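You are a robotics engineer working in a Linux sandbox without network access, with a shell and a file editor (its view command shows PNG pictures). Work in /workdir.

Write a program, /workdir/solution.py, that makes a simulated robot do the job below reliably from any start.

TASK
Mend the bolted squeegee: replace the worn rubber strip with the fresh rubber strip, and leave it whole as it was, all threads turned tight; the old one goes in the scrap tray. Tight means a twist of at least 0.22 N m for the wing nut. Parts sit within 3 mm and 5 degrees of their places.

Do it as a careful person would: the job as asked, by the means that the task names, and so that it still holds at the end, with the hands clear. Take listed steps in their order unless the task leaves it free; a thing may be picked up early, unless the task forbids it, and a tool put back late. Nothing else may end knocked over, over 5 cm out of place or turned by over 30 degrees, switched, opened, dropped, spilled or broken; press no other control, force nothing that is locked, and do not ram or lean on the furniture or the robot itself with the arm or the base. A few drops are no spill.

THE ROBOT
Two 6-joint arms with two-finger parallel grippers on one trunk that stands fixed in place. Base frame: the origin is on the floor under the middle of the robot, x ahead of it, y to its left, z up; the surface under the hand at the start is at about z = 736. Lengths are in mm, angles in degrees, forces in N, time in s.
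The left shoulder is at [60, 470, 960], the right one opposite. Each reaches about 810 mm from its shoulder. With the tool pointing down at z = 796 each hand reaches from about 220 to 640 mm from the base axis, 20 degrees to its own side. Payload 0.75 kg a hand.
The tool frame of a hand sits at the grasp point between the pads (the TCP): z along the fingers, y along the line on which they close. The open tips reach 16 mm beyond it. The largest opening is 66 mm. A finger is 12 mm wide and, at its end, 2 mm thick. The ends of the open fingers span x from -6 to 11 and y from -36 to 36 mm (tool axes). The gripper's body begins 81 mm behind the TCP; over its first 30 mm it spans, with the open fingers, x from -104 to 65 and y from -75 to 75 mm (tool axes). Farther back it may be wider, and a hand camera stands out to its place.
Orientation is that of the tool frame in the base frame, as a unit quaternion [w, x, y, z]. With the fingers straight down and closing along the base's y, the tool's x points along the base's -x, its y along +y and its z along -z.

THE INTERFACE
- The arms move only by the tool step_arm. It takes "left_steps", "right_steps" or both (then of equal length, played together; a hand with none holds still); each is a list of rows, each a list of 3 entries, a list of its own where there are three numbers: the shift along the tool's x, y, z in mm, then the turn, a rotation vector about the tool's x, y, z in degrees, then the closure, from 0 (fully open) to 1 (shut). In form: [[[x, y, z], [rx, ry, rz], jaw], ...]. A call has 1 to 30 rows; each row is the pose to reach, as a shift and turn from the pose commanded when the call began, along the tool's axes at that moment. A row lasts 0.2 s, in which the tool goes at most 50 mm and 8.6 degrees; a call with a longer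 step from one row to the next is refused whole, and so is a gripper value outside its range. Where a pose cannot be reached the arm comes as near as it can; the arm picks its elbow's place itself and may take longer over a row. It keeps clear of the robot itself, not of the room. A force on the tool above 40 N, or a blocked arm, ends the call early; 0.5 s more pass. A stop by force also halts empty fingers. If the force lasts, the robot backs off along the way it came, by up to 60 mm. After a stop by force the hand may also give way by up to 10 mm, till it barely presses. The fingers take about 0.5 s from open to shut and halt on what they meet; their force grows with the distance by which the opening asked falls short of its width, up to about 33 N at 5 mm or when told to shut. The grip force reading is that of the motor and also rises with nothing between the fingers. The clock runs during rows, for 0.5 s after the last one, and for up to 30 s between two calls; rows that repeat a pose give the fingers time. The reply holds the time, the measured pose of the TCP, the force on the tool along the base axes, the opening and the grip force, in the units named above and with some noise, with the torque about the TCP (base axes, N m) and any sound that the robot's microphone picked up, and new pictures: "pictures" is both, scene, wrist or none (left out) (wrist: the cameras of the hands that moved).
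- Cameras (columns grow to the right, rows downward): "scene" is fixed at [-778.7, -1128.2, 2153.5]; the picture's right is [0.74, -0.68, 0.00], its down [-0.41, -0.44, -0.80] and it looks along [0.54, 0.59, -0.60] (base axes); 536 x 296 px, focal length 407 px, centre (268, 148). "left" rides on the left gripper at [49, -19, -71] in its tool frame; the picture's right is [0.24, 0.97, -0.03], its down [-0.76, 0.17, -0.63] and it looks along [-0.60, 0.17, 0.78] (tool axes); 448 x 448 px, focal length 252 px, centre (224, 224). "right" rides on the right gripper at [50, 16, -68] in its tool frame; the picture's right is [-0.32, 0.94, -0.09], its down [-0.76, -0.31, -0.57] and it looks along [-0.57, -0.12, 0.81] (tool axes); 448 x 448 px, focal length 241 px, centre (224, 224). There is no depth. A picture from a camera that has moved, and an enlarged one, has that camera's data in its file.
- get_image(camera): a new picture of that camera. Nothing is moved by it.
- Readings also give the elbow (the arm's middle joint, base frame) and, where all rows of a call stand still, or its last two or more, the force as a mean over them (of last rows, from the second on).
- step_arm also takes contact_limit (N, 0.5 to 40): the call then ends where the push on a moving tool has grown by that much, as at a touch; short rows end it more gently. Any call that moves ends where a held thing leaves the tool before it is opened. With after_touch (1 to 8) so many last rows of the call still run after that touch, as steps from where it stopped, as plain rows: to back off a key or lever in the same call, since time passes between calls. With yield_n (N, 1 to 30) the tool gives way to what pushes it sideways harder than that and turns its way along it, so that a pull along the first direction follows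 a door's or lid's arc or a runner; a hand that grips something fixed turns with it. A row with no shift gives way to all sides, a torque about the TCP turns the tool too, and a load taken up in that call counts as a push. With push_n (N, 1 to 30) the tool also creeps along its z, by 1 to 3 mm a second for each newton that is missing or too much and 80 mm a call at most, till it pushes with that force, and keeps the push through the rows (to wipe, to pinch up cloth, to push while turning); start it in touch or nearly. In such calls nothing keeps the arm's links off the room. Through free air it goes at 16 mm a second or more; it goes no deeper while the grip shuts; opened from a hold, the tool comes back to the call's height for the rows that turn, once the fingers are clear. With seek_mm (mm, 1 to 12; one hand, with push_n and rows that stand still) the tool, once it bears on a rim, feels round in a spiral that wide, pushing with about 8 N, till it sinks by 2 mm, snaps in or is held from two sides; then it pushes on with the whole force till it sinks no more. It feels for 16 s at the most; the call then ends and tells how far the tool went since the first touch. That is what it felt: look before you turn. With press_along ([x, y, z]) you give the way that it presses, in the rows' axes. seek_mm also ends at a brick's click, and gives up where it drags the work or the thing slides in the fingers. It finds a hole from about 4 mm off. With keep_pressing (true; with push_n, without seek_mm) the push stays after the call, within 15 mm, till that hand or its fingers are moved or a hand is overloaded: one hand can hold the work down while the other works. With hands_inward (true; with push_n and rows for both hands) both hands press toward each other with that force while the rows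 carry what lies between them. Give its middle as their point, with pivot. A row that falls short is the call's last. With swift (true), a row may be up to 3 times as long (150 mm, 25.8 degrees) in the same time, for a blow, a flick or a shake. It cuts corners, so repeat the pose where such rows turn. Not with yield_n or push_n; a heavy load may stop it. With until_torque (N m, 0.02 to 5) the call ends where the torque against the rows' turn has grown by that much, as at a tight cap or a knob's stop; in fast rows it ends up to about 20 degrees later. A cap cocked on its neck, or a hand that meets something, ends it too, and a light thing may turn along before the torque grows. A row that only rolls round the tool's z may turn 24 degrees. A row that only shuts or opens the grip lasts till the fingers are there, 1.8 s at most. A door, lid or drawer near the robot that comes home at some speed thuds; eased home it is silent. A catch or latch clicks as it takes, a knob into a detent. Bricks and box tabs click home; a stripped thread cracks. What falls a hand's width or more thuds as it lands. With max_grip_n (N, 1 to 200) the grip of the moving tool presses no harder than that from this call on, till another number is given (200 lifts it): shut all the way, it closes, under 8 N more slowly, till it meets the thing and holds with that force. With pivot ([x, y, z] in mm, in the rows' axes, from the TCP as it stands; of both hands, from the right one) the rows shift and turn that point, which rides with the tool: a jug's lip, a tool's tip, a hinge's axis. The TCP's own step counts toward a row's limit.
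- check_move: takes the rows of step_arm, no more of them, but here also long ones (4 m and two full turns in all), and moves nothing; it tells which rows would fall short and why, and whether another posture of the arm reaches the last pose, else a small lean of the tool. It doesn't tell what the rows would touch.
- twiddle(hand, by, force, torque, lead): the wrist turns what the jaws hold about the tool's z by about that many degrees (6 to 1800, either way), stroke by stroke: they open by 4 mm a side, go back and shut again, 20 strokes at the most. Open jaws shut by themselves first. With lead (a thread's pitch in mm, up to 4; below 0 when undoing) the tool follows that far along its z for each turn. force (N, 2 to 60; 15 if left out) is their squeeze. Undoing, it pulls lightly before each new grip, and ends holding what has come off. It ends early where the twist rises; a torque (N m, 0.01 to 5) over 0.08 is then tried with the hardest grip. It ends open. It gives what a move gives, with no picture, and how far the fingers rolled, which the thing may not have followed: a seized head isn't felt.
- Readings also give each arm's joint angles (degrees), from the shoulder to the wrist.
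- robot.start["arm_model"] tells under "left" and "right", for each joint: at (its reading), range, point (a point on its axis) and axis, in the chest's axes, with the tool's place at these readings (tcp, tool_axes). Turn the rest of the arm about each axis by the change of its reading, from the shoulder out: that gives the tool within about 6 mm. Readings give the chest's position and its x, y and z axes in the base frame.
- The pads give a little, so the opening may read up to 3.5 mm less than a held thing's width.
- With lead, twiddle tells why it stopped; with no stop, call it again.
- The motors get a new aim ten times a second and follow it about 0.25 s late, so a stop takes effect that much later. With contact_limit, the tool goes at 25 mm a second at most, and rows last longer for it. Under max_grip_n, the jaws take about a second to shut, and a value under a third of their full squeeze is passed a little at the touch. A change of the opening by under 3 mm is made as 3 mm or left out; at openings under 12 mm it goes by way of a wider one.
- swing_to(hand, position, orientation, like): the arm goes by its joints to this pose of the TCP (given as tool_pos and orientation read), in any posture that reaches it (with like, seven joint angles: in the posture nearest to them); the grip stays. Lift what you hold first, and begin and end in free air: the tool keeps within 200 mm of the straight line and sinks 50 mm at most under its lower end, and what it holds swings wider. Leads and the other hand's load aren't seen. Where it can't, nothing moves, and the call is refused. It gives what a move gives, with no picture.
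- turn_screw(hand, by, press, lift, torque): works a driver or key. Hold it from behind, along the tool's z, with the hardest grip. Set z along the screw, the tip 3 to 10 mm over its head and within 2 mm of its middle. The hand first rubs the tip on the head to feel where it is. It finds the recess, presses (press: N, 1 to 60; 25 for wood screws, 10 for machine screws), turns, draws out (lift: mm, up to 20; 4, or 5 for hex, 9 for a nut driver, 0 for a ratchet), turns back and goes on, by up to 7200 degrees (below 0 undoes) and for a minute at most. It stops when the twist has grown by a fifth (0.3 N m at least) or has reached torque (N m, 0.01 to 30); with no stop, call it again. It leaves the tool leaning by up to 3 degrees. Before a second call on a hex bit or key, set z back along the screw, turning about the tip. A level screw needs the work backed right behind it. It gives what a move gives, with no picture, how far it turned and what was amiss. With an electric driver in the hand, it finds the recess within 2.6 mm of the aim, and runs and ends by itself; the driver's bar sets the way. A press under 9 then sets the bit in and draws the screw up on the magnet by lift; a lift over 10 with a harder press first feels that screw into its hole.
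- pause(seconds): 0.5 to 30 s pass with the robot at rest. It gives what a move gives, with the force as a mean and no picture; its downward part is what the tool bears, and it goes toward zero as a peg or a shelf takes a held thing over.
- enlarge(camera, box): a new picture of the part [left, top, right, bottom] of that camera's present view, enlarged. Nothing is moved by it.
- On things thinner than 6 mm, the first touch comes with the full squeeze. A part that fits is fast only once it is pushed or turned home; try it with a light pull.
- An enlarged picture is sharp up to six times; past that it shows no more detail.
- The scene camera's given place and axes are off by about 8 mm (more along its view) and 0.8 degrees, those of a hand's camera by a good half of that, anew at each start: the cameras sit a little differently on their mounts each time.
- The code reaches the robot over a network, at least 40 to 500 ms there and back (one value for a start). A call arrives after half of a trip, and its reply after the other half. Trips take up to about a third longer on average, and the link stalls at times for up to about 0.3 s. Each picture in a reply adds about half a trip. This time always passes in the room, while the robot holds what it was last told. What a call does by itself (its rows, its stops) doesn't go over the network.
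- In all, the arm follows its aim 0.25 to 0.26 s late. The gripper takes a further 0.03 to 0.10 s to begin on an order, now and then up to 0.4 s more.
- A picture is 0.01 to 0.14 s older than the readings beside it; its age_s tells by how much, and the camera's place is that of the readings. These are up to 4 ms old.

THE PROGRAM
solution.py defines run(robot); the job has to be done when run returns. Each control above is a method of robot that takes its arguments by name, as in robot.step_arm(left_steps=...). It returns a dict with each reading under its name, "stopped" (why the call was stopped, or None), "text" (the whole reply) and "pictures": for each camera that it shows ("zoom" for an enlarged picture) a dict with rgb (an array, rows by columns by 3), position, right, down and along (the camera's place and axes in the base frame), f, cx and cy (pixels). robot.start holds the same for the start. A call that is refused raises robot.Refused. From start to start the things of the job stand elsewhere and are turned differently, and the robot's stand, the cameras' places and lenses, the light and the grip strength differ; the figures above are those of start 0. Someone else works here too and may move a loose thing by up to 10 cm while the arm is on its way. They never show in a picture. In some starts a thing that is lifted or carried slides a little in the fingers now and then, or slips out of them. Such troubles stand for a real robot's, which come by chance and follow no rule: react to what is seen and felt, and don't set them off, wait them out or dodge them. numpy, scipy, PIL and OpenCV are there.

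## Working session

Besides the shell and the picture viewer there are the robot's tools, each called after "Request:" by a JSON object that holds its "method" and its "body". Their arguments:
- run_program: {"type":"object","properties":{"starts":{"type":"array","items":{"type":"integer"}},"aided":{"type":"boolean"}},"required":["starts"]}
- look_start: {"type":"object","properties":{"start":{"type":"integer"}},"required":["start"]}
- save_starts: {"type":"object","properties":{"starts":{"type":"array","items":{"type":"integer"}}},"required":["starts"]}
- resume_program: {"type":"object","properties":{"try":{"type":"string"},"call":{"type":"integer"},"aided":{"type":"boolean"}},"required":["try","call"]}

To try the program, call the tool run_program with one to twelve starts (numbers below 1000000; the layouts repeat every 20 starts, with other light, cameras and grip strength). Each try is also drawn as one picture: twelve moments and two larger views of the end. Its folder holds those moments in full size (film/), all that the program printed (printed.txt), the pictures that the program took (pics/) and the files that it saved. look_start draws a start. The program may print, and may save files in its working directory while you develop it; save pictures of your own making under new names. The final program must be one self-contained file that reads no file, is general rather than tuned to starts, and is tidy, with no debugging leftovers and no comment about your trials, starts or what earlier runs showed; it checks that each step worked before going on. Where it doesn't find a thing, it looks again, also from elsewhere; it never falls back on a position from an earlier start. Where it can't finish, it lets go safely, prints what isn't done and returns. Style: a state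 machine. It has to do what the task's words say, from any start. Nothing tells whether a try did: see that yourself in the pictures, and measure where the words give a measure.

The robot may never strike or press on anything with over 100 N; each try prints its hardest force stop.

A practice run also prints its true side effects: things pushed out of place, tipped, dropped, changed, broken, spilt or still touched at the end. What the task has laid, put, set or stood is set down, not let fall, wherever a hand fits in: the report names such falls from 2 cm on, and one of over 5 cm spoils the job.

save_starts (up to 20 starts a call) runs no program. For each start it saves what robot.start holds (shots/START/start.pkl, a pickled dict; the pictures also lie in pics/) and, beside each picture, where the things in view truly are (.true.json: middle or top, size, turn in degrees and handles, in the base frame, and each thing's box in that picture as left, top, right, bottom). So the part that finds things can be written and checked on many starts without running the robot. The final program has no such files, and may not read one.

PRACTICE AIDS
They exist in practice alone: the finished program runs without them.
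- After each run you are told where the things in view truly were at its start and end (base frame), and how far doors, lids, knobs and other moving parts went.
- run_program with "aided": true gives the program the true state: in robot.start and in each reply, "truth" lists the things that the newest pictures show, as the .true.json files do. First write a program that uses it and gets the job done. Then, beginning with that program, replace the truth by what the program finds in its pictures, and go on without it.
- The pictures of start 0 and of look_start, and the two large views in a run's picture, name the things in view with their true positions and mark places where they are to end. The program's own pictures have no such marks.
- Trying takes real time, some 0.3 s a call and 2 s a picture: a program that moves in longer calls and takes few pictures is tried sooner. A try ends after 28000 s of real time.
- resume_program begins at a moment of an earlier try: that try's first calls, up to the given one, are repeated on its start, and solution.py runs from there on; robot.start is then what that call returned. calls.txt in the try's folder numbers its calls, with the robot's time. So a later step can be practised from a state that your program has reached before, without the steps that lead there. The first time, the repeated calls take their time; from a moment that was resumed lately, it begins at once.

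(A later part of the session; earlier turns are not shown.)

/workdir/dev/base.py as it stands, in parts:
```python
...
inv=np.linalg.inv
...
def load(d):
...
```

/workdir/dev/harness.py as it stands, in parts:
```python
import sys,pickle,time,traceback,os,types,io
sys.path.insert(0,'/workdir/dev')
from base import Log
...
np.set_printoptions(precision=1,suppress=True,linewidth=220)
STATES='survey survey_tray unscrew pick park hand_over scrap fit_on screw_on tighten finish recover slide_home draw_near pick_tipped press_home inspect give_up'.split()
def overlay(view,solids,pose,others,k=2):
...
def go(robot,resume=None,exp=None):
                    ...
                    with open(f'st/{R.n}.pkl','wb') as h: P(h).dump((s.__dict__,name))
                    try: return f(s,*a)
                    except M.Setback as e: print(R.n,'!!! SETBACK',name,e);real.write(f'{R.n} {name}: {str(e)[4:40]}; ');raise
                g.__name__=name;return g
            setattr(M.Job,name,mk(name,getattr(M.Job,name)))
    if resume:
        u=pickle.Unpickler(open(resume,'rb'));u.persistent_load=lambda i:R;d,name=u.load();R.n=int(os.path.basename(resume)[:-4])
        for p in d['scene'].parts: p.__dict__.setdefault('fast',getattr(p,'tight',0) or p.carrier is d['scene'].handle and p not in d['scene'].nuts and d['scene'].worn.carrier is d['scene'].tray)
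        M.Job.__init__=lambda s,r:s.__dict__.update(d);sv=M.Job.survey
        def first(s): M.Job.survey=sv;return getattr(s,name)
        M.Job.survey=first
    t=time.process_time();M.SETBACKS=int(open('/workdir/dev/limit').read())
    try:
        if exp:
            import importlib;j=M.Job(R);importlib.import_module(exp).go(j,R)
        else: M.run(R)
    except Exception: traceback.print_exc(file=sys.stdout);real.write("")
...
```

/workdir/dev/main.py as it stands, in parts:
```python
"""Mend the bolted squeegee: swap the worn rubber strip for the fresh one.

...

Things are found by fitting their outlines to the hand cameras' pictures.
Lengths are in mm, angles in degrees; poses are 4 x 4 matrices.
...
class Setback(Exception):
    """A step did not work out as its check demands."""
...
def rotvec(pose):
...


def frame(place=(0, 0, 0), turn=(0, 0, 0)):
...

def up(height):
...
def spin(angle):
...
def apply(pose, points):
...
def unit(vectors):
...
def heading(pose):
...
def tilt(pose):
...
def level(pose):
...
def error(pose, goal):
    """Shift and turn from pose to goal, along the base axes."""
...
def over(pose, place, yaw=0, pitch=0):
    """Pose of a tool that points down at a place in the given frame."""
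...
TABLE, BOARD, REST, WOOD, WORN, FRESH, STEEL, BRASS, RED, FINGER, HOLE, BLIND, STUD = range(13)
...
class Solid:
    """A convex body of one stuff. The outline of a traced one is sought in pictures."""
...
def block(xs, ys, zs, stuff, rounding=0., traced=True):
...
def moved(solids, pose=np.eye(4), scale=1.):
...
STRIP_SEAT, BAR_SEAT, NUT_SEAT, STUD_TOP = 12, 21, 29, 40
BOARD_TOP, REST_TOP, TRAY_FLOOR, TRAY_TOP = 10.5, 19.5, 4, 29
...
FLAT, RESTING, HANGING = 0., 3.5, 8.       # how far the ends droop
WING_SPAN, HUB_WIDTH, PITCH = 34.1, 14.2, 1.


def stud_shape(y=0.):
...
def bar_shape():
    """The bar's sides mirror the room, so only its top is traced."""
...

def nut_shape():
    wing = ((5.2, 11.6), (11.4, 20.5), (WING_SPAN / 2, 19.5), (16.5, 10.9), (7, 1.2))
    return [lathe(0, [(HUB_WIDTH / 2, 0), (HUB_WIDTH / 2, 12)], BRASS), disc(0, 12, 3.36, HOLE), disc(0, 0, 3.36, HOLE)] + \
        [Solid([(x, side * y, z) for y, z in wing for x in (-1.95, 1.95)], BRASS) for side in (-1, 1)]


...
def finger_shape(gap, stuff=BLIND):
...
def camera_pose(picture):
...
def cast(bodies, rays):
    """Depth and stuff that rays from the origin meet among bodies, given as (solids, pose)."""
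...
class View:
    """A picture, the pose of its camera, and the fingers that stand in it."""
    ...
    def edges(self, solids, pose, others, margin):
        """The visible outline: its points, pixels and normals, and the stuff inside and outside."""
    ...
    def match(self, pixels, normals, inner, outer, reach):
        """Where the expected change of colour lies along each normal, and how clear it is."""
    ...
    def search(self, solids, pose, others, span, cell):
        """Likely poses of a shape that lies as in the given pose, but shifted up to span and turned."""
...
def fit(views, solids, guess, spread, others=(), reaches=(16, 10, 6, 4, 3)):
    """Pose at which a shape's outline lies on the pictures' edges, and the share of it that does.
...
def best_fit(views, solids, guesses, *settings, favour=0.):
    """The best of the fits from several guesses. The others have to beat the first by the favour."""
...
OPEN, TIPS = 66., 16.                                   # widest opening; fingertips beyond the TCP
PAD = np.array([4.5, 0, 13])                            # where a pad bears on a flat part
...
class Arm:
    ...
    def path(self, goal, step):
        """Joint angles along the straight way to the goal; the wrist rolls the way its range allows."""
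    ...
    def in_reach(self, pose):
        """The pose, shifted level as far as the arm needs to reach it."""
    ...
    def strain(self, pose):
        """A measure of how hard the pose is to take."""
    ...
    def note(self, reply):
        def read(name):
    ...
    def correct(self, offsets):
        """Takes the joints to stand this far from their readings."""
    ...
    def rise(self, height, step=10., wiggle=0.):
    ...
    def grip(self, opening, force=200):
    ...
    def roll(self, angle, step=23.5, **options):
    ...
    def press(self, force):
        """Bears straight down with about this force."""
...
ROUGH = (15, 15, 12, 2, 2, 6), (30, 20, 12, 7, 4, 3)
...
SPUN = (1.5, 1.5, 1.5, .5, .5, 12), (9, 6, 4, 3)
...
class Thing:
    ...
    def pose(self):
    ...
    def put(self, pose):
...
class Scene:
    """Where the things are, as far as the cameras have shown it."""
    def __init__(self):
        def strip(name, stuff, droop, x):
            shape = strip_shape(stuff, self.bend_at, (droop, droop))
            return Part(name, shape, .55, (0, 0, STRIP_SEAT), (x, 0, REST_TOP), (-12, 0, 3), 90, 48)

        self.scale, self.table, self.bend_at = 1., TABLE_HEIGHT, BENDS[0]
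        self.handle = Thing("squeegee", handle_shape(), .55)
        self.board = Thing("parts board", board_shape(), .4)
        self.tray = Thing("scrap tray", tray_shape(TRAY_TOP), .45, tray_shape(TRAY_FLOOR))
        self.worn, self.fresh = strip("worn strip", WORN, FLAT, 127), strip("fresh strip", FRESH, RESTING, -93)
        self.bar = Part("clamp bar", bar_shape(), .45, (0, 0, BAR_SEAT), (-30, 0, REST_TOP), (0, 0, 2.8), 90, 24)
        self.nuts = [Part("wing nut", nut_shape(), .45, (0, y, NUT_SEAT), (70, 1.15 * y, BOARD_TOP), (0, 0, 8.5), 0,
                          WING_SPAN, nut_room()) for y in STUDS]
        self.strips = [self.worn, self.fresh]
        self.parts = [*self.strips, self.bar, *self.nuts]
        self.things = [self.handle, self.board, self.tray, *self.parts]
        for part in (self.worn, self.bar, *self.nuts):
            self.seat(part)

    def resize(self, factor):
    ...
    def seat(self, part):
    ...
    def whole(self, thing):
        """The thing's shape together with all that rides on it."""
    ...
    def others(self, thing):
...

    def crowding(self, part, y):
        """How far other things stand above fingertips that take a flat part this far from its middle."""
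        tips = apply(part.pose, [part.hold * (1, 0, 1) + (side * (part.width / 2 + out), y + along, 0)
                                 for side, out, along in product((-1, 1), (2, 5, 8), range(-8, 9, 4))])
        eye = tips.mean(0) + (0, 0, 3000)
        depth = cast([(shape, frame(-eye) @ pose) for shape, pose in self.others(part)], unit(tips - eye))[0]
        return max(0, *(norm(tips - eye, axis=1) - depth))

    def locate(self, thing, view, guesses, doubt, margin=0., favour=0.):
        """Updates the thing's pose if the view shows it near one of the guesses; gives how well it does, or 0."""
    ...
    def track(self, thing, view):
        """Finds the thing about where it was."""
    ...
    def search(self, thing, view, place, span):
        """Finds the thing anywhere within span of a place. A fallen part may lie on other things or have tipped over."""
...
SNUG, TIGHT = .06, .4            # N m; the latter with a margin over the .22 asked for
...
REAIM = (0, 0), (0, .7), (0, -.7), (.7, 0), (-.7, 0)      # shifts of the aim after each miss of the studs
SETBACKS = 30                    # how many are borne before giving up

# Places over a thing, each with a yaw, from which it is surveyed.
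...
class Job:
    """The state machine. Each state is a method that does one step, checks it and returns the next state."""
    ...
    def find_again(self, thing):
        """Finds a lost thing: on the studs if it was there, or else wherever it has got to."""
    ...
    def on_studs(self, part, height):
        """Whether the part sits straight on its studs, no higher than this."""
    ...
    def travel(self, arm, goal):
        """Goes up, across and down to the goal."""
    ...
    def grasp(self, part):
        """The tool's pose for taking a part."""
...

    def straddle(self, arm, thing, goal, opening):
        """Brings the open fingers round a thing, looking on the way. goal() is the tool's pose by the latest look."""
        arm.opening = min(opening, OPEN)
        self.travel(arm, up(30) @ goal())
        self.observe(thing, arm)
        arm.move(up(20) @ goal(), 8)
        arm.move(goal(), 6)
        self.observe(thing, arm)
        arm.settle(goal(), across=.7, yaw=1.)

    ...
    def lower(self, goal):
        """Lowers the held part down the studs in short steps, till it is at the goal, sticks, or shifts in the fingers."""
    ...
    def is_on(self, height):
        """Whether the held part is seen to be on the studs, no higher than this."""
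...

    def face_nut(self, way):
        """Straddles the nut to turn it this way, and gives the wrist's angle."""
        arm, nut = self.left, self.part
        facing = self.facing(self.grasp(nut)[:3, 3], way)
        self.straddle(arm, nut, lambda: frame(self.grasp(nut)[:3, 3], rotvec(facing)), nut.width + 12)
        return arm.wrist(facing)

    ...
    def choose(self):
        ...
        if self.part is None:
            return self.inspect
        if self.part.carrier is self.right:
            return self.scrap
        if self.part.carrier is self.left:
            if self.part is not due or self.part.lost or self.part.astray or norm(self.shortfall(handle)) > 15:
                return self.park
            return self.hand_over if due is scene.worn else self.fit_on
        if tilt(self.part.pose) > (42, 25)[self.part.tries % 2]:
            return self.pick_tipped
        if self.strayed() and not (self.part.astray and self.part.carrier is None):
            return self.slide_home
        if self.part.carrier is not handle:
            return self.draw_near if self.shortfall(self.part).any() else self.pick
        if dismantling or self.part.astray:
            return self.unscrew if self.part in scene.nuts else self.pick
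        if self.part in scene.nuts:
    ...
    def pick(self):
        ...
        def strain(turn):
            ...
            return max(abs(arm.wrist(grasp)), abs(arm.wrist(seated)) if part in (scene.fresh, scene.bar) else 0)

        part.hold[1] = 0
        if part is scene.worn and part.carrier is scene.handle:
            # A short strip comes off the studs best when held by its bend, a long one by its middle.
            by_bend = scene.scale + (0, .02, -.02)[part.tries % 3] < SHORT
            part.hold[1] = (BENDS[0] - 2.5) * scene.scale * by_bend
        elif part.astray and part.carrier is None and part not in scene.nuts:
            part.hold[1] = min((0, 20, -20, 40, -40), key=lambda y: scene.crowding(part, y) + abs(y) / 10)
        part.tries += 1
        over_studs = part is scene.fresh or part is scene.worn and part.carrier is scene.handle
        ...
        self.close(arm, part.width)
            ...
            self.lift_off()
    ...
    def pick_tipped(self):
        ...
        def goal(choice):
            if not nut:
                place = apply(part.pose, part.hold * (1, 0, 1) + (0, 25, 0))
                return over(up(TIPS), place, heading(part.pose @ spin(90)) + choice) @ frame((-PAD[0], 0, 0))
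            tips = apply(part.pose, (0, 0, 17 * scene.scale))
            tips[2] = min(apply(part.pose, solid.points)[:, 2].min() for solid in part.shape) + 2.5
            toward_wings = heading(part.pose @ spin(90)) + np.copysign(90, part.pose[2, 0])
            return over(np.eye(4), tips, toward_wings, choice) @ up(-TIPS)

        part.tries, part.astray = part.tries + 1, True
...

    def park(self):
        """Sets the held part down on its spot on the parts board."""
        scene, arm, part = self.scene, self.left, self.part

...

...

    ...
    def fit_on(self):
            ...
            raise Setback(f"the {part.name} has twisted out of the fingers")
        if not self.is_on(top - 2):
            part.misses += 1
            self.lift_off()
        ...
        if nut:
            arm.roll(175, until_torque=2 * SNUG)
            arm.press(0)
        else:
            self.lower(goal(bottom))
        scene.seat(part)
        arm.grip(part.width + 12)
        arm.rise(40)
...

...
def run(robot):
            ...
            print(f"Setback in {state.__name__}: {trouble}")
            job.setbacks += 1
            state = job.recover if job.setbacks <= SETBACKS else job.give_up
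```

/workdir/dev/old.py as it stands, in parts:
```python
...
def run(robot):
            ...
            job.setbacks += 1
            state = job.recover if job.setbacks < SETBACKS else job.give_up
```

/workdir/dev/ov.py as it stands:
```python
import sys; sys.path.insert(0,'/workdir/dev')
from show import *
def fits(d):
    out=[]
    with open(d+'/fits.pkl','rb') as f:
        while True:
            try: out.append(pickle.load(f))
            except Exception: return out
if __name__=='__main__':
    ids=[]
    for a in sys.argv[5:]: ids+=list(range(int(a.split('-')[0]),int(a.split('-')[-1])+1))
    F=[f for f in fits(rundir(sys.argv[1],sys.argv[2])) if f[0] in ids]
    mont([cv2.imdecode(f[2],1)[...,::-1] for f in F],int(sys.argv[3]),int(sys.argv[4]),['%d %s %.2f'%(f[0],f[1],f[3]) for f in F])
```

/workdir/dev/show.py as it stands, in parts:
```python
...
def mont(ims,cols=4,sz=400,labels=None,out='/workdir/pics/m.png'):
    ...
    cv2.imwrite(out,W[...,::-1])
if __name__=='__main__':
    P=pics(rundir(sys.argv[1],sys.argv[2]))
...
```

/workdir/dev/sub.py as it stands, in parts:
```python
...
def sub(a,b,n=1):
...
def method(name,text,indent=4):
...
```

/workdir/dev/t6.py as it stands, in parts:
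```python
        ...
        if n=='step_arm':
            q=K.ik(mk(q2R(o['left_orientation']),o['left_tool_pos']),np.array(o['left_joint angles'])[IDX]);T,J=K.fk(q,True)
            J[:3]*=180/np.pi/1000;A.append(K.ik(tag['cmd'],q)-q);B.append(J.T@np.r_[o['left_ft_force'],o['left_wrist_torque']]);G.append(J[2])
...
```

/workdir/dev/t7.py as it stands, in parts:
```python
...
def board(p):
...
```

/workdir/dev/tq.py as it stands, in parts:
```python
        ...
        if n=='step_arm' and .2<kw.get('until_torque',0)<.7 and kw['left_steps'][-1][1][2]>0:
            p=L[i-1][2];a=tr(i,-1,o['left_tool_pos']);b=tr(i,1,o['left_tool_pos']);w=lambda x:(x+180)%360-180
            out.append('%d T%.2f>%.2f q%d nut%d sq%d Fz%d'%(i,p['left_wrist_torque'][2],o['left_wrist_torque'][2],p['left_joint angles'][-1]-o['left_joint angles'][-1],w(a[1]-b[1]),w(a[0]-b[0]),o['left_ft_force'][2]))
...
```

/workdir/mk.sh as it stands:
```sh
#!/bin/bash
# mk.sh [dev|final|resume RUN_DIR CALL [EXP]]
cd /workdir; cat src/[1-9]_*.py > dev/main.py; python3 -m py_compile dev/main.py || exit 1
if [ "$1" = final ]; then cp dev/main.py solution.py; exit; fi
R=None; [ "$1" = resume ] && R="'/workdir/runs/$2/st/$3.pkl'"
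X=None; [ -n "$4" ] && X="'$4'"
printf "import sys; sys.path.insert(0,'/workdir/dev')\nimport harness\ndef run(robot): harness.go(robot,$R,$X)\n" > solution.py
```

```bash
cd /workdir && cat > dev/r246.py <<'E'
import sys,json,cv2,numpy as np,collections,pickle
sys.path.insert(0,'/workdir/dev')
import main as M; from main import *
from harness import overlay
from show import mont
np.set_printoptions(precision=1,suppress=True,linewidth=200)
N='TABLE BOARD REST WOOD WORN FRESH STEEL BRASS RED FINGER HOLE BLIND STUD'.split()
s=pickle.load(open('/workdir/shots/246/start.pkl','rb'))
T=frame(s['left_tool_pos'],Rotation.from_quat(np.roll(s['left_orientation'],-1)).as_rotvec(degrees=True));cam=inv(T)@camera_pose(s['pictures']['left'])
def view(i,gap=44,d='063_start246'):
    p=json.load(open(f'/workdir/runs/{d}/pics/{i:03d}_left.json'));p['rgb']=cv2.imread(f'/workdir/runs/{d}/pics/{i:03d}_left.png')[...,::-1]
    e=camera_pose(p);return View(p,e,[(finger_shape(gap),e@inv(cam))])
sc=Scene();sc.resize(.931)
for p in (sc.worn,*sc.nuts[1:]): p.carrier=p.local=None
sc.seat(sc.fresh);sc.nuts[0].thread=5;sc.seat(sc.nuts[0])
if __name__=='__main__':
  ims=[]
  for i in (790,807,823,877,952,985):
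    v=view(i);H=sc.handle
    G=[frame((388+x,130+y,736+z),(0,0,-52+a)) for x in(-8,8) for y in (-8,8) for z in (0,) for a in(-6,0,6)]
    p,sh=best_fit([v],sc.whole(H),G,(15,15,12,4,4,6),[],ROUGH[1])
    P,px,n,a,b=v.edges(sc.whole(H),p,[],3);seen,w=v.match(px,n,a,b,3);miss=((seen-px)*n).sum(1);good=(w>.3)&(abs(miss)<1.2)
    print(i,round(sh,2),p[:3,3],rotvec(p),[(N[k[0]],N[k[1]],int(good[(a==k[0])&(b==k[1])].sum()),int((w>.3)[(a==k[0])&(b==k[1])].sum()),c) for k,c in collections.Counter(zip(a,b)).items()])
    H.put(p);nut=sc.nuts[0];print('   nut',best_fit([v],nut.shape,[nut.pose@spin(a) for a in range(-80,81,20)],SPUN[0],sc.others(nut),SPUN[1])[1])
    ims.append(overlay(v,sc.whole(H),p,[])[:620])
  mont([np.pad(i,((0,276),(0,0),(0,0))) for i in ims[:2]],2,750,['790','807'])
E
python3 dev/r246.py
```

```text
790 0.47 [391.  110.5 727.4] [  0.    1.2 -57.9] [('WOOD', 'TABLE', 2, 2, 34), ('STUD', 'STEEL', 1, 2, 8), ('STUD', 'HOLE', 0, 2, 2), ('FRESH', 'WOOD', 0, 0, 66), ('FRESH', 'TABLE', 30, 31, 32), ('STEEL', 'FRESH', 62, 62, 62), ('HOLE', 'STEEL', 8, 8, 8)]
   nut 0.72
807 0.5 [390.7 111.7 726.5] [  1.    1.8 -58.3] [('WOOD', 'TABLE', 2, 3, 28), ('STUD', 'STEEL', 1, 2, 8), ('STUD', 'HOLE', 0, 2, 2), ('FRESH', 'WOOD', 6, 8, 84), ('FRESH', 'TABLE', 23, 29, 32), ('STEEL', 'FRESH', 86, 87, 88), ('HOLE', 'STEEL', 8, 9, 9)]
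   nut 0.35526315789473684
823 0.47 [390.  112.1 725.8] [  0.8   2.4 -58.1] [('WOOD', 'TABLE', 0, 1, 29), ('STUD', 'STEEL', 1, 4, 8), ('STUD', 'HOLE', 0, 2, 2), ('FRESH', 'WOOD', 7, 8, 84), ('FRESH', 'TABLE', 22, 25, 31), ('STEEL', 'FRESH', 83, 84, 85), ('HOLE', 'STEEL', 8, 9, 9)]
   nut 0.631578947368421
877 0.48 [390.6 113.6 727. ] [ -0.    1.3 -58.6] [('WOOD', 'TABLE', 0, 2, 31), ('STUD', 'STEEL', 3, 5, 7), ('STUD', 'HOLE', 1, 1, 1), ('FRESH', 'WOOD', 1, 4, 62), ('FRESH', 'TABLE', 28, 29, 30), ('STEEL', 'FRESH', 63, 63, 63), ('HOLE', 'STEEL', 2, 7, 8)]
   nut 0.7763157894736842
952 0.47 [376.3 135.2 710.5] [ -2.9  -5.9 -59.7] [('WOOD', 'TABLE', 54, 69, 82), ('STUD', 'STEEL', 0, 0, 5), ('STUD', 'HOLE', 0, 0, 2), ('STUD', 'FRESH', 1, 1, 1), ('FRESH', 'WOOD', 3, 6, 59), ('FRESH', 'TABLE', 0, 0, 33), ('STEEL', 'FRESH', 74, 80, 83), ('HOLE', 'STEEL', 0, 0, 10)]
   nut 0.06
985 0.65 [382.5 141.  742.7] [  0.7   0.2 -59.8] [('WOOD', 'TABLE', 3, 3, 3), ('FRESH', 'WOOD', 0, 7, 44), ('FRESH', 'TABLE', 0, 0, 14), ('STEEL', 'FRESH', 30, 33, 44)]
   nut 0.05063291139240506
```

View /workdir/pics/m.png

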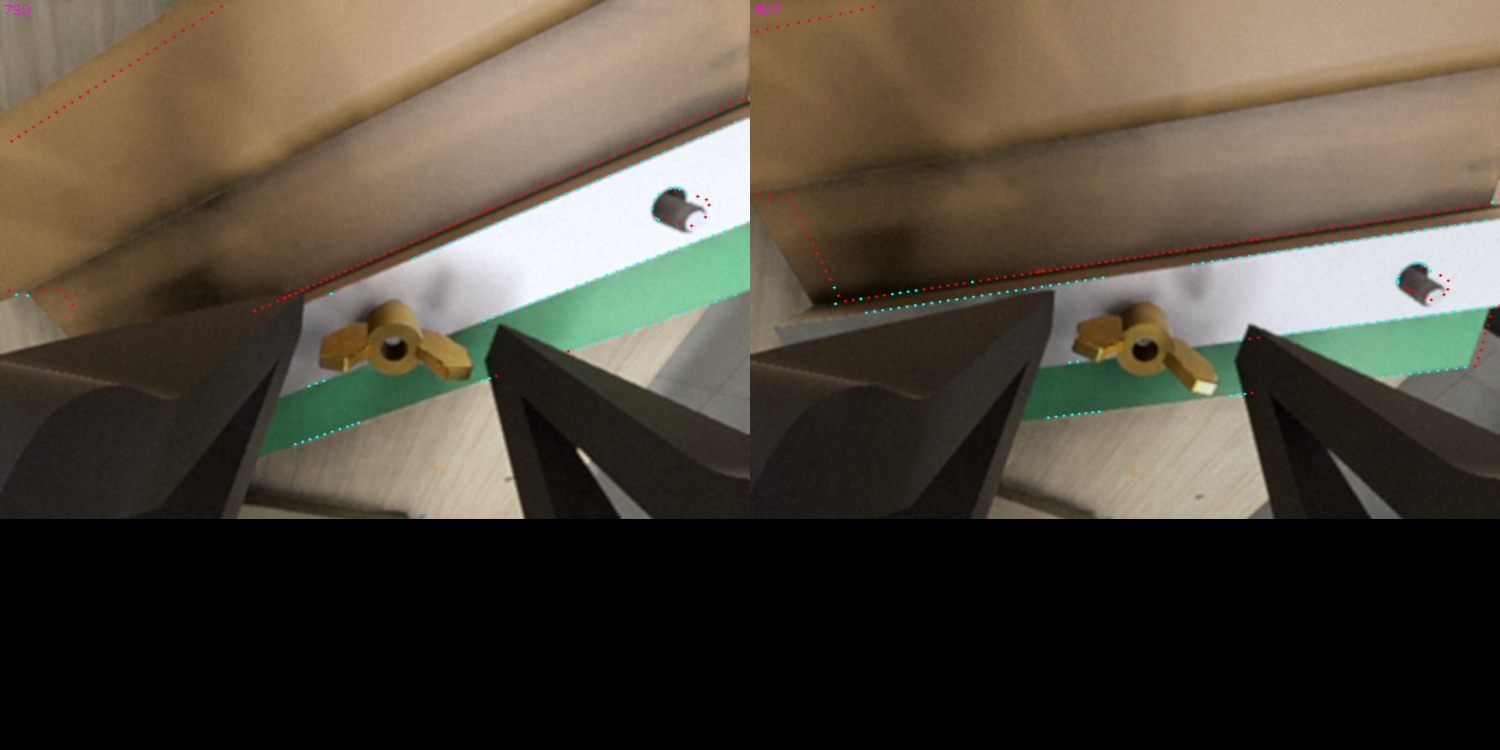

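```bash
cd /workdir && cat > dev/gs.py <<'E'
import sys,glob,collections
import numpy as np
sys.path.insert(0,'/workdir/dev')
from multiprocessing import Pool
from ov import fits
from base import load
import main as M
from main import *
def one(d):
    F=fits(d);G=load(d);C=collections.defaultdict(lambda:[0,0]);R=[]
    for f in list({f[0]:f for f in reversed(F) if f[1]=='squeegee' and len(f[6])==1 and f[0]>50}.values())[::2]:
        B=[[([Solid(*x) for x in so],T) for so,T in b] for b in f[9]];so=B[0][0][0]
        bar=[s for s in so if s.stuff==STEEL]
        if not bar: continue
        k=bar[0].points[:,1].max()/100
        P=G[f[0]][2]['pictures'];v=M.View(P.get('left') or P['zoom'],f[5],B[2]);g=f[6][0]
        _,px,n,a,b=v.edges(so,f[4],B[1],3)
        if len(px)<10: continue
        seen,w=v.match(px,n,a,b,3);good=(w>.3)&(abs(((seen-px)*n).sum(1))<1.2)
        for s in (WORN,FRESH): m=(a==s)&(b==WOOD);C[s][0]+=int(good[m].sum());C[s][1]+=int(m.sum())
        p,s=fit([v],so+moved([block((12,15),(-100,100),(12,12.5),BLIND,traced=False)],scale=k),g,f[7],B[1],*f[8])
        R.append((f[3],s,norm(error(p,f[4])[:3]),abs(error(p,f[4])[5])))
    R=np.array(R)
    return '%s worn %s fresh %s share min/p10/med %s -> %s  moved p90/max %s turn %s'%(d[-3:],C[WORN],C[FRESH],np.percentile(R[:,0],[0,10,50]).round(2),np.percentile(R[:,1],[0,10,50]).round(2),np.percentile(R[:,2],[90,100]).round(1),np.percentile(R[:,3],[90,100]).round(1))
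with Pool(4) as p: print('\n'.join(p.map(one,sorted(glob.glob('/workdir/runs/058_*'))+['/workdir/runs/056_start126','/workdir/runs/056_start121'])))
E
OMP_NUM_THREADS=1 timeout 560 python3 dev/gs.py
```

```text
111 worn [1616, 1795] fresh [32, 57] share min/p10/med [0.85 0.87 0.93] -> [0.8  0.86 0.93]  moved p90/max [0.4 1. ] turn [0.  0.1]
122 worn [1399, 1929] fresh [11, 36] share min/p10/med [0.75 0.81 0.9 ] -> [0.8  0.88 0.92]  moved p90/max [0.3 0.4] turn [0.  0.1]
129 worn [633, 1579] fresh [92, 170] share min/p10/med [0.66 0.68 0.89] -> [0.69 0.85 0.91]  moved p90/max [0.2 1.7] turn [0.1 0.2]
130 worn [1421, 1765] fresh [16, 190] share min/p10/med [0.74 0.83 0.86] -> [0.76 0.84 0.88]  moved p90/max [0.3 0.6] turn [0.1 0.3]
131 worn [1557, 1848] fresh [20, 173] share min/p10/med [0.74 0.79 0.87] -> [0.74 0.79 0.89]  moved p90/max [0.4 0.6] turn [0.1 0.2]
132 worn [841, 1617] fresh [0, 0] share min/p10/med [0.6  0.67 0.91] -> [0.79 0.82 0.91]  moved p90/max [0.4 0.9] turn [0.1 0.3]
133 worn [1444, 1570] fresh [32, 116] share min/p10/med [0.03 0.84 0.91] -> [0.03 0.85 0.91]  moved p90/max [0.3 0.6] turn [0.1 0.2]
135 worn [439, 1243] fresh [52, 287] share min/p10/med [0.7  0.73 0.86] -> [0.76 0.8  0.91]  moved p90/max [0.2 0.6] turn [0.  0.1]
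136 worn [1201, 1349] fresh [127, 255] share min/p10/med [0.1  0.72 0.86] -> [0.12 0.73 0.85]  moved p90/max [0.4 1.3] turn [0.1 0.2]
138 worn [1638, 1827] fresh [9, 75] share min/p10/med [0.62 0.85 0.89] -> [0.82 0.86 0.9 ]  moved p90/max [0.4 0.9] turn [0.1 0.1]
139 worn [753, 893] fresh [163, 629] share min/p10/med [0.57 0.62 0.88] -> [0.76 0.81 0.88]  moved p90/max [0.3 0.7] turn [0.2 0.3]
145 worn [1211, 1419] fresh [46, 309] share min/p10/med [0.69 0.82 0.89] -> [0.81 0.83 0.91]  moved p90/max [0.4 0.6] turn [0.1 0.2]
126 worn [78, 145] fresh [608, 1900] share min/p10/med [0.61 0.63 0.75] -> [0.8  0.81 0.89]  moved p90/max [0.3 0.4] turn [0.  0.2]
121 worn [1656, 1879] fresh [7, 180] share min/p10/med [0.32 0.74 0.89] -> [0.47 0.72 0.89]  moved p90/max [0.4 0.6] turn [0.  0.2]
```

```bash
cd /workdir && cat dev/ni.py; python3 dev/ni.py 058 | cut -c1-170 | head -50; python3 - <<'E'
import cv2,numpy as np,os,re
d='/workdir/runs/063_start258'
L=[l.split() for l in open(d+'/calls.txt')]
calls=[(int(l[0]),l[3]) for l in L if re.search('get_image|enlarge',l[3])]
pics=sorted({int(f.split('_')[0]) for f in os.listdir(d+'/pics')}-{0})
print([(c,p,k[0]) for (c,k),p in zip(calls,pics) if 740<c<830])
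print([' '.join(l) for l in L[972:992]])
E
```

```text
import sys,glob,re,pickle,cv2
import numpy as np
sys.path.insert(0,'/workdir/dev')
from ov import fits,mont
from base import load
import main as M
from main import *
from harness import overlay
np.set_printoptions(precision=1,suppress=True,linewidth=200)
ims=[];lab=[]
for d in sorted(glob.glob(f'/workdir/runs/{sys.argv[1]}_*')):
    L=open(d+'/out.txt').read().split('\n')
    st=[(int(l.split()[0]),l) for l in L if '=== STATE' in l]+[(9999,'')]*2
    F=fits(d);G=load(d)
    for (n,l),(m,_),(m2,_) in zip(st,st[1:],st[2:]):
        if 'fit_on' in l and 'nut' in l:
            u=pickle.Unpickler(open(d+f'/st/{n}.pkl','rb'));u.persistent_load=lambda i:None;D,name=u.load();sc,arm,nut=D['scene'],D['left'],D['part']
            Z=[k for k in range(n,m) if G[k][0]=='enlarge' and G[k][1]['box'][2]-G[k][1]['box'][0]==128]
            if not Z: continue
            z=Z[0]
            def at(k):
                a=[f for f in F if f[0]<=k and f[1]=='wing nut'][-1];b=[f for f in F if f[0]<=k and f[1]=='squeegee'][-1];return a,b
            a,b=at(z);arm.pose=b[5]@inv(arm.camera);nut.put(a[4]);sc.handle.put(b[4])
            v=M.View(G[z][2]['pictures']['zoom'],b[5],[(finger_shape(arm.gap),arm.pose)]);off=sc.stud_offset(nut,v)
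            top=STUD_TOP*sc.scale
            def rel(k):
                a,b=at(k);return (inv(level(b[4]))@a[4])[:3,3]-(off[0],nut.seat[1]+off[1],top),tilt(a[4]),a[3]
            dip=[int(x.split()[0]) for x in L if ' dip ' in x and n<int(x.split()[0])<m][0]
            k=min(f[0] for f in F if f[0]>dip)
            bad=[x.split('SETBACK')[1][:40] for x in L if 'SETBACK' in x and n<int(x.split()[0])<=min(m2,m+8)]
            r,t,s=rel(k)
            dl=[x for x in L if x.startswith(f'{dip} dip')][0].split('dip')[1]
            print(d[-3:],n,'sc %.2f'%sc.scale,'off',off,'miss',nut.misses,'on',r,'tilt %.1f s %.2f'%(t,s),'yaw %d'%wrap(heading(inv(level(b[4]))@arm.pose)),dl[:17],*bad)
            if bad:
                im=overlay(v,moved([stud_shape()],scale=sc.scale),level(b[4])@frame((off[0],nut.seat[1]+off[1],0)),[(p.shape,p.pose) for p in (sc.fresh,sc.bar,nut)],1)
                v2=M.View(dict(G[z][2]['pictures']['zoom'],rgb=im),b[5],v.fingers)
                ims.append(overlay(v2,nut.shape,nut.pose,[],1));lab.append(f'{d[-3:]} {n}')
mont(ims,4,400,lab)
111 804 sc 0.95 off [-0.2 -0.3] miss 0 on [ 0.2  1.3 -4.5] tilt 0.0 s 0.80 yaw -144  [ 0.3  0.   0.6 
111 997 sc 0.95 off [-0.   0.2] miss 0 on [-0.3  0.1 -1.5] tilt 0.9 s 0.80 yaw 147  [-0.1 -0.1  1.3 
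111 1186 sc 0.95 off [0.5 0.3] miss 0 on [-0.2  0.2 -4.1] tilt 1.1 s 0.83 yaw 145  [ 0.7 -0.3  2.5 
122 746 sc 1.02 off [ 0.2 -0.3] miss 0 on [ 0.7  0.3 -5.4] tilt 1.7 s 0.85 yaw -179  [-0.5 -0.2  2.  
122 944 sc 1.02 off [0.3 0.1] miss 0 on [ 0.2  0.  -4.6] tilt 1.2 s 0.83 yaw 179  [ 0.6 -0.1  0.9 
122 1145 sc 1.02 off [ 0.2 -0. ] miss 0 on [ 0.5  0.3 -4.7] tilt 1.1 s 0.82 yaw 179  [ 0.9 -0.6  0.7 
129 715 sc 0.99 off [ 0.3 -0.7] miss 0 on [0.9 1.9 0.1] tilt 0.8 s 0.75 yaw -179  [ 0.2 -1.1 -0.    fit_on the wing nut does not go onto th
129 761 sc 0.99 off [ 0.4 -0.3] miss 1 on [-0.2  0.9 -3.9] tilt 0.9 s 0.84 yaw -145  [ 1.  -0.7  3.3 
129 954 sc 0.99 off [ 0.5 -0.4] miss 0 on [ 0.8  1.5 -5.9] tilt 0.4 s 0.82 yaw -144  [ 0.2 -1.3  3.4 
129 1125 sc 0.99 off [ 0.5 -0.4] miss 0 on [-0.2 -0.4 -3.8] tilt 0.7 s 0.86 yaw -144  [ 0.3  0.3  2.3 
130 725 sc 1.03 off [-0.6 -0.4] miss 0 on [-0.1  0.1 -4. ] tilt 0.4 s 0.82 yaw -171  [-0.3 -0.2  0.4 
130 928 sc 1.03 off [-0. -0.] miss 0 on [-1.  -0.7 -1. ] tilt 0.2 s 0.77 yaw -171  [ 0.7  0.1  1.6   fit_on the wing nut does not go onto th
130 957 sc 1.03 off [-0.  0.] miss 1 on [-0.2  0.7 -2.5] tilt 0.9 s 0.85 yaw -145  [ 0.4 -0.   2.4 
130 1144 sc 1.03 off [-0.4 -0.1] miss 0 on [-0.1 -0.4 -3.2] tilt 0.3 s 0.82 yaw -144  [ 0.7 -1.6  3.2 
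131 778 sc 0.95 off [-0.2 -0.2] miss 0 on [ 0.3  0.5 -5.3] tilt 0.5 s 0.84 yaw -179  [ 0.7 -0.5  0.9 
131 985 sc 0.95 off [-0.3  0.4] miss 0 on [-0.7  0.6 -1.8] tilt 0.2 s 0.73 yaw -145  [ 0.6 -0.3  1.6 
131 1162 sc 0.95 off [-0.2  0.3] miss 0 on [ 0.6  0.4 -5.2] tilt 0.3 s 0.87 yaw -144  [-0.3 -0.3  1.5 
132 688 sc 1.04 off [ 0.1 -0.5] miss 0 on [-0.1 -0.6 -4.8] tilt 0.9 s 0.83 yaw -179  [ 1.3 -1.   4.8 
132 899 sc 1.04 off [-0.  -0.1] miss 0 on [ 0.6 -0.2 -5.3] tilt 0.8 s 0.81 yaw 173  [ 0.3 -0.2  2.6 
132 1069 sc 1.04 off [-0.4 -0.3] miss 0 on [ 0.3  0.5 -5. ] tilt 1.2 s 0.78 yaw 158  [-0.2 -0.5  3.  
133 652 sc 1.04 off [-0.1  0.4] miss 0 on [-0.3  0.5 -5. ] tilt 1.4 s 0.82 yaw -179  [ 0.9 -0.8  3.  
133 834 sc 1.04 off [-0.5 -0.5] miss 0 on [ 0.1  0.2 -5.8] tilt 0.8 s 0.78 yaw -144  [ 1.1 -0.9  3.2 
133 994 sc 1.04 off [ 0.1 -0.5] miss 0 on [ 0.2  0.2 -5.4] tilt 0.5 s 0.85 yaw -145  [ 0.6  0.4  4.1 
135 711 sc 0.95 off [ 0.4 -0.4] miss 0 on [-0.4 -0.5 -0.7] tilt 0.4 s 0.81 yaw -144  [ 0.4  0.4  0.8   fit_on the wing nut does not go onto th
135 745 sc 0.95 off [ 0.  -0.6] miss 1 on [-2.   1.3 -0.5] tilt 3.9 s 0.68 yaw 151  [ 1.3 -0.1  1.1   fit_on the wing nut does not go onto th
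135 782 sc 0.95 off [ 0.2 -0.8] miss 2 on [ 0.2 -0.1 -4.6] tilt 1.1 s 0.81 yaw 179  [ 0.7 -0.8  3.8 
135 958 sc 0.95 off [ 0.3 -0.1] miss 0 on [-1.1 -0.2 -2.3] tilt 3.1 s 0.76 yaw -179  [ 1.  -0.2  1.6   screw_on the wing nut is not where it w
135 1098 sc 0.95 off [ 0.3 -0.2] miss 0 on [-1.3  0.8 -1.2] tilt 4.5 s 0.75 yaw 179  [ 0.8 -0.6  2.2   fit_on the wing nut does not go onto th
135 1133 sc 0.95 off [ 0.4 -0.2] miss 1 on [ 0.4  1.  -5.7] tilt 0.5 s 0.79 yaw -144  [ 0.6 -0.5  2.1 
135 1323 sc 0.95 off [ 0.3 -0.3] miss 0 on [ 0.5  0.7 -5.5] tilt 0.6 s 0.82 yaw -145  [-0.2 -0.3  2.5 
136 732 sc 1.07 off [-0.1 -0.6] miss 0 on [-0.3  1.5 -4.6] tilt 0.7 s 0.81 yaw -144  [ 0.7 -0.3  1.6 
136 907 sc 1.07 off [ 0.2 -1.4] miss 0 on [-0.5 -0.7 -3.4] tilt 0.5 s 0.86 yaw -145  [ 0.  -1.   2.9 
136 1095 sc 1.07 off [ 0.2 -0.3] miss 0 on [ 0.2 -0.5 -5.2] tilt 0.8 s 0.85 yaw -145  [-0.2 -0.2  0.7 
138 757 sc 1.01 off [ 0.2 -0.6] miss 0 on [-0.   0.4 -4.6] tilt 0.8 s 0.83 yaw -171  [ 0.3 -0.2  2.3 
138 954 sc 1.01 off [-0.1 -0.1] miss 0 on [ 0.1  0.2 -4.1] tilt 0.9 s 0.90 yaw -162  [ 0.9 -0.7  3.1 
138 1142 sc 1.01 off [ 0. -0.] miss 0 on [ 0.5  0.6 -4.5] tilt 0.4 s 0.80 yaw -176  [ 0.6 -1.   3.3 
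139 816 sc 1.07 off [0.3 0.1] miss 0 on [-0.4  0.5 -5.1] tilt 1.6 s 0.83 yaw -144  [ 0.5  0.1  1.1 
139 971 sc 1.07 off [1.3 0.1] miss 0 on [-1.5  0.4 -7.2] tilt 0.8 s 0.85 yaw -22  [ 1.5 -0.9  3.3 
139 1118 sc 1.07 off [ 0.1 -0.4] miss 0 on [ 0.2  0.3 -6. ] tilt 1.2 s 0.79 yaw -145  [ 0.6 -0.5  3.6 
145 623 sc 0.98 off [-0.3 -0.3] miss 0 on [ 0.3  0.5 -4.9] tilt 2.1 s 0.81 yaw 179  [ 0.6 -0.9  3.7 
145 785 sc 0.98 off [0.1 0.1] miss 0 on [-0.1 -0.8 -5.6] tilt 0.7 s 0.81 yaw -179  [ 0.8 -0.5  3.6 
145 975 sc 0.98 off [ 0.4 -0.9] miss 0 on [ 0.6  1.1 -6.9] tilt 0.7 s 0.80 yaw -144  [ 0.3 -0.8  1.7 
[(743, 803, 'g'), (746, 806, 'g'), (751, 811, 'g'), (755, 815, 'g'), (756, 816, 'g'), (757, 817, 'e'), (769, 829, 'g'), (771, 831, 'g'), (783, 843, 'g'), (790, 851, 'g'), (793, 854, 'g'), (804, 865, 'g'), (812, 873, 'g'), (820, 881, 'g'), (829, 891, 'g')]
['973 1393.8 s get_image', '974 1394.9 s step_arm', '975 1395.9 s step_arm', '976 1396.9 s step_arm', '977 1397.9 s step_arm', '978 1400.0 s step_arm', '979 1401.0 s step_arm', '980 1401.8 s step_arm', '981 1402.6 s step_arm', '982 1403.4 s step_arm', '983 1404.2 s step_arm', '984 1404.2 s get_image', '985 1407.4 s step_arm', '986 1408.4 s step_arm', '987 1409.8 s step_arm', '988 1411.6 s step_arm', '989 1416.2 s step_arm', '990 1417.7 s step_arm', '991 1417.8 s get_image', '992 1418.1 s enlarge']
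```

```bash
cd /workdir && ls runs/064_start258/st && cat > dev/r258.py <<'E'
import sys,json,cv2,numpy as np,collections,pickle
sys.path.insert(0,'/workdir/dev')
import main as M; from main import *
from harness import overlay
from show import mont
from base import load
np.set_printoptions(precision=1,suppress=True,linewidth=200)
D='/workdir/runs/064_start258'
u=pickle.Unpickler(open(D+'/st/44.pkl','rb'));u.persistent_load=lambda i:None;d,name=u.load()
sc,arm=d['scene'],d['left'];H=sc.handle
L=load(D);k=next(i for i in range(3,30) if L[i][0]=='get_image');s=L[k-1][2]
T=frame(s['left_tool_pos'],Rotation.from_quat(np.roll(s['left_orientation'],-1)).as_rotvec(degrees=True));cam=inv(T)@camera_pose(L[k][2]['pictures']['left'])
def view(i,gap=35):
    p=json.load(open(f'/workdir/runs/063_start258/pics/{i:03d}_left.json'));p['rgb']=cv2.imread(f'/workdir/runs/063_start258/pics/{i:03d}_left.png')[...,::-1]
    o=arm.offsets;arm.correct(o*0);arm.angles=arm.path(camera_pose(p)@inv(cam),50)[-1];arm.correct(o)
    return View(p,arm.pose@arm.camera,[(finger_shape(gap),arm.pose)])
for p in (sc.worn,sc.nuts[2]): p.carrier=p.local=None
sc.seat(sc.fresh);ims=[]
for nut,ids in((sc.nuts[1],(1021,1033,1037,1048)),(sc.nuts[0],(815,829,831,843))):
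  for i in ids:
    v=view(i);nut.carrier=arm
    if i==ids[0]:
        nut.local=inv(over(np.eye(4),nut.hold+(0,0,TIPS)));sc.track(nut,v)
        G=[frame((*(arm.pose@frame((10,0,0)))[:2,3],sc.table),(0,0,a))@frame((0,-nut.seat[1],0)) for a in range(-50,10,5)];sc.locate(H,v,G,ROUGH)
    a=sc.track(nut,v);b=sc.track(H,v);l=inv(H.pose)@nut.pose
    print(i,round(a,2),round(b,2),l[:3,3]-(0,nut.seat[1],STUD_TOP*sc.scale),round(tilt(l),1),'H',H.pose[:3,3],round(heading(H.pose),1),'tool',arm.pose[:3,3],'in hand',nut.local[:3,3])
  ims.append(overlay(v,sc.whole(H),H.pose,sc.others(H)));sc.nuts[1].carrier=sc.nuts[1].local=None
mont(ims,2,600,['a','b'])
E
python3 dev/r258.py
```

```text
2.pkl
25.pklTraceback (most recent call last):
  File "/workdir/dev/r258.py", line 9, in <module>
    u=pickle.Unpickler(open(D+'/st/44.pkl','rb'));u.persistent_load=lambda i:None;d,name=u.load()
                       ~~~~^^^^^^^^^^^^^^^^^^^^^
FileNotFoundError: [Errno 2] No such file or directory: '/workdir/runs/064_start258/st/44.pkl'
```

```bash
cd /workdir && sed -i 's/st\/44.pkl/st\/25.pkl/' dev/r258.py && python3 dev/r258.py
```

```text
1021 0.74 1 [5.8 6.1 8.3] 3.7 H [407.1 135.2 740.9] -24.9 tool [445.3 202.3 813.5] in hand [ 0.3 -0.2 23.9]
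1033 0.8 1 [0.4 1.1 7.1] 2.7 H [406.8 134.8 741. ] -24.8 tool [437.9 199.4 812.4] in hand [ 0.3 -0.2 23.9]
1037 0.73 1 [0.1 0.5 3.6] 1.6 H [407.2 134.7 741. ] -24.8 tool [437.7 198.6 808.9] in hand [ 0.3 -0.2 23.8]
1048 0.77 1 [-1.8  1.  -2.7] 0.6 H [407.1 135.  740.6] -24.8 tool [436.1 199.8 801.5] in hand [ 0.2  0.  23.4]
815 0.69 1 [ 7.6  2.4 10.7] 2.0 H [413.  129.8 739.1] -22.5 tool [421.8 128.5 812.8] in hand [ 0.6  0.1 22.8]
829 0.75 1 [-1.1  0.1  8.7] 2.5 H [412.4 130.2 739.6] -22.5 tool [412.5 130.1 811.4] in hand [ 0.6  0.1 22.7]
831 0.72 1 [-1.2 -0.7  3.7] 1.4 H [412.  130.4 740.1] -22.4 tool [412.1 129.2 806.9] in hand [ 0.6  0.2 22.7]
843 0.79 1 [-0.8 -0.7 -2. ] 1.2 H [412.5 130.5 740.1] -22.5 tool [412.2 128.9 801.2] in hand [ 0.3  0.2 22.7]
```

```bash
cd /workdir && cat > dev/p1.py <<'E'
import sys; sys.path.insert(0,'/workdir/dev')
from sub import *
sub('''def nut_shape():
''','''def bar_shadow():
    """The strip's foot behind the bar, which lies too dark to be traced."""
    return [block((12, 15), (-100, 100), (-9, -8.5), BLIND, traced=False)]


def nut_shape():
''')
sub('''(-30, 0, REST_TOP), (0, 0, 2.8), 90, 24)
''','''(-30, 0, REST_TOP), (0, 0, 2.8), 90, 24,
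                        bar_shape() + bar_shadow())
''')
method('crowding','''
    def crowding(self, part, tool):
        """How far other things stand above the fingertips of a tool that straddles a part."""
        tips = apply(tool, [(along, side * (part.width / 2 + out), TIPS)
                            for side, out, along in product((-1, 1), (2, 5, 8), range(-10, 11, 4))])
        eye = tips.mean(0) + (0, 0, 3000)
        depth = cast([(shape, frame(-eye) @ pose) for shape, pose in self.others(part)], unit(tips - eye))[0]
        return max(0, *(norm(tips - eye, axis=1) - depth))
''')
sub('''            part.hold[1] = min((0, 20, -20, 40, -40), key=lambda y: scene.crowding(part, y) + abs(y) / 10)
''','''            grasps = {y: frame(y * part.pose[:3, 1]) @ self.grasp(part) for y in (0, 20, -20, 40, -40)}
            part.hold[1] = min(grasps, key=lambda y: scene.crowding(part, grasps[y]) + abs(y) / 10)
''')
sub('''    def straddle(self, arm''','''    def pinch(self, nut, along, yaw, lean=0.):
        """The tool's pose with its tips down at the ground, round a place along a fallen nut's axis."""
        tips = apply(nut.pose, (0, 0, along * self.scene.scale))
        tips[2] = min(apply(nut.pose, solid.points)[:, 2].min() for solid in nut.shape) + 2.5
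        return over(np.eye(4), tips, yaw, lean) @ up(-TIPS)

    def hemmed_in(self, nut):
        """Whether a fallen nut lies where the fingers have no room at its wing tips."""
        tool = self.pinch(nut, WING_TIPS, heading(nut.pose @ spin(90)) + 90)
        return nut.astray and nut.carrier is None and self.scene.crowding(nut, tool) > 3

    def straddle(self, arm''')
sub('''            if not nut:
                place = apply(part.pose, part.hold * (1, 0, 1) + (0, 25, 0))
                return over(up(TIPS), place, heading(part.pose @ spin(90)) + choice) @ frame((-PAD[0], 0, 0))
            tips = apply(part.pose, (0, 0, 17 * scene.scale))
            tips[2] = min(apply(part.pose, solid.points)[:, 2].min() for solid in part.shape) + 2.5
            toward_wings = heading(part.pose @ spin(90)) + np.copysign(90, part.pose[2, 0])
            return over(np.eye(4), tips, toward_wings, choice) @ up(-TIPS)
''','''            lengthwise = heading(part.pose @ spin(90))
            if nut:
                return self.pinch(part, WING_TIPS, lengthwise + np.copysign(90, part.pose[2, 0]), choice)
            place = apply(part.pose, part.hold * (1, 0, 1) + (0, 25, 0))
            return over(up(TIPS), place, lengthwise + choice) @ frame((-PAD[0], 0, 0))
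''')
sub('''WING_SPAN, HUB_WIDTH, PITCH = 34.1, 14.2, 1.
''','''WING_SPAN, HUB_WIDTH, PITCH = 34.1, 14.2, 1.
HUB_MIDDLE, WING_TIPS = 7., 17.            # heights over a nut's foot
''')
sub('''        if tilt(self.part.pose) > (42, 25)''','''        if self.part in scene.nuts and self.hemmed_in(self.part):
            return self.fish_out
        if tilt(self.part.pose) > (42, 25)''')
sub('''    def park(self):
''','''    def fish_out(self):
        """Pinches a hemmed-in nut from where there is room, and lays it on its spot with the wings toward the robot."""
        scene, arm, nut = self.scene, self.left, self.part

        def goal(yaw, shift):
            return self.pinch(nut, HUB_MIDDLE, heading(scene.handle.pose) + yaw) @ frame((shift, 0, 0))

        def cost(choice):
            return 100 * scene.crowding(nut, goal(*choice)) + 30 * abs(choice[1]) + arm.strain(goal(*choice))

        yaw, shift = min(product(range(0, 360, 30), range(-6, 7, 3)), key=cost)
        self.straddle(arm, nut, lambda: goal(yaw, shift - PAD[0]), nut.width + 10)
        nut.lost = True
        arm.grip(0)
        if arm.gap < 2.5:
            raise Setback("the fingers have missed the wing nut")
        spot = apply(scene.board.pose, nut.spot + (0, 0, TIPS + 4))
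        carries = [frame(spot, (0, 0, turn)) @ frame(-arm.pose[:3, 3]) for turn in range(0, 360, 30)]
        carry = min(carries, key=lambda carry: arm.strain(carry @ arm.pose) + 200 * (carry @ nut.pose)[0, 2])
        self.travel(arm, arm.in_reach(carry @ arm.pose))
        nut.put(carry @ nut.pose)
        arm.grip(nut.width + 10)
        arm.rise(40)
        self.find_again(nut)
        if self.hemmed_in(nut):
            raise Setback("the wing nut is still hemmed in")
        return self.choose

    def park(self):
''')
sub('''    def face_nut(self, way):
''','''    def first_turn(self, top):
        """Gives the held nut half a turn on its stud. One that was barely on has to sink with that, or is turned back."""
        arm = self.left
        deep, wrist = self.on_studs(self.part, top - 3.7), arm.angles[5]
        arm.roll(175, until_torque=2 * SNUG)
        caught = deep or self.is_on(top - 3)
        if not caught:
            arm.roll(arm.angles[5] - wrist)
        arm.press(0)
        return caught

    def face_nut(self, way):
''')
sub('''        if not self.is_on(top - 2):
''','''        if not self.is_on(top - 2) or nut and not self.first_turn(top):
''')
sub('''        if nut:
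            arm.roll(175, until_torque=2 * SNUG)
            arm.press(0)
        else:
            self.lower(goal(bottom))
''','''        if not nut:
            self.lower(goal(bottom))
''')
sub('''            job.setbacks += 1
            state = job.recover if job.setbacks <= SETBACKS else job.give_up''','''            state = job.recover if job.setbacks < SETBACKS else job.give_up
            job.setbacks += KNOCK if "force" in str(trouble) else 1''')
sub('''SETBACKS = 30                    # how many are borne before giving up
''','''SETBACKS, KNOCK = 30, 4          # how many are borne before giving up, and for how many a stop by force counts
''')
E
python3 dev/p1.py && ./mk.sh dev && sed -i "s/pick_tipped press_home/pick_tipped fish_out press_home/" dev/harness.py && cat > dev/mk258.py <<'E'
import sys,pickle,os,numpy as np
sys.path.insert(0,'/workdir/dev')
import main as M; from main import *
R=object()
u=pickle.Unpickler(open('/workdir/runs/064_start258/st/25.pkl','rb'));u.persistent_load=lambda i:R;d,name=u.load()
sc=d['scene'];d['right'].offsets=np.full(6,1e-6)
sc.bar.bulk=moved(bar_shape()+bar_shadow(),scale=sc.scale)
sc.tray.local=frame((470,-168,sc.table),(0,0,-4));sc.worn.carrier,sc.worn.local=sc.tray,up(4)
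sc.handle.put(frame((407,135,740.7),(0,0,-24.8)))
sc.board.local=level(sc.fresh.pose)@frame(-sc.fresh.spot);sc.board.lost=True
sc.seat(sc.fresh)
for p in (sc.fresh,sc.bar,sc.nuts[0]): p.fast=True
for n in sc.nuts[1:]: n.thread=6.;sc.seat(n);n.lost=True
n=sc.nuts[2];n.carrier=None;n.local=sc.board.local@frame(n.spot)
class P(pickle.Pickler):
    def persistent_id(s,o): return 'robot' if o is R else None
os.makedirs('/workdir/runs/063_start258/st',exist_ok=True)
P(open('/workdir/runs/063_start258/st/999.pkl','wb')).dump((d,'recover'))
E
python3 dev/mk258.py && python3 - <<'E'
s=open('/workdir/dev/harness.py').read()
s=s.replace("        M.Job.__init__=lambda","        if name=='recover': d['left'].note(robot.start);d['right'].note(robot.start)\n        sc=d['scene'];sc.bar.bulk=M.moved(M.bar_shape()+M.bar_shadow(),scale=sc.scale)\n        M.Job.__init__=lambda")
open('/workdir/dev/harness.py','w').write(s)
E
echo "[]" > dev/inject; echo 10 > dev/limit; ./mk.sh resume 063_start258 999; cat solution.py
```

```text
import sys; sys.path.insert(0,'/workdir/dev')
import harness
def run(robot): harness.go(robot,'/workdir/runs/063_start258/st/999.pkl',None)
```

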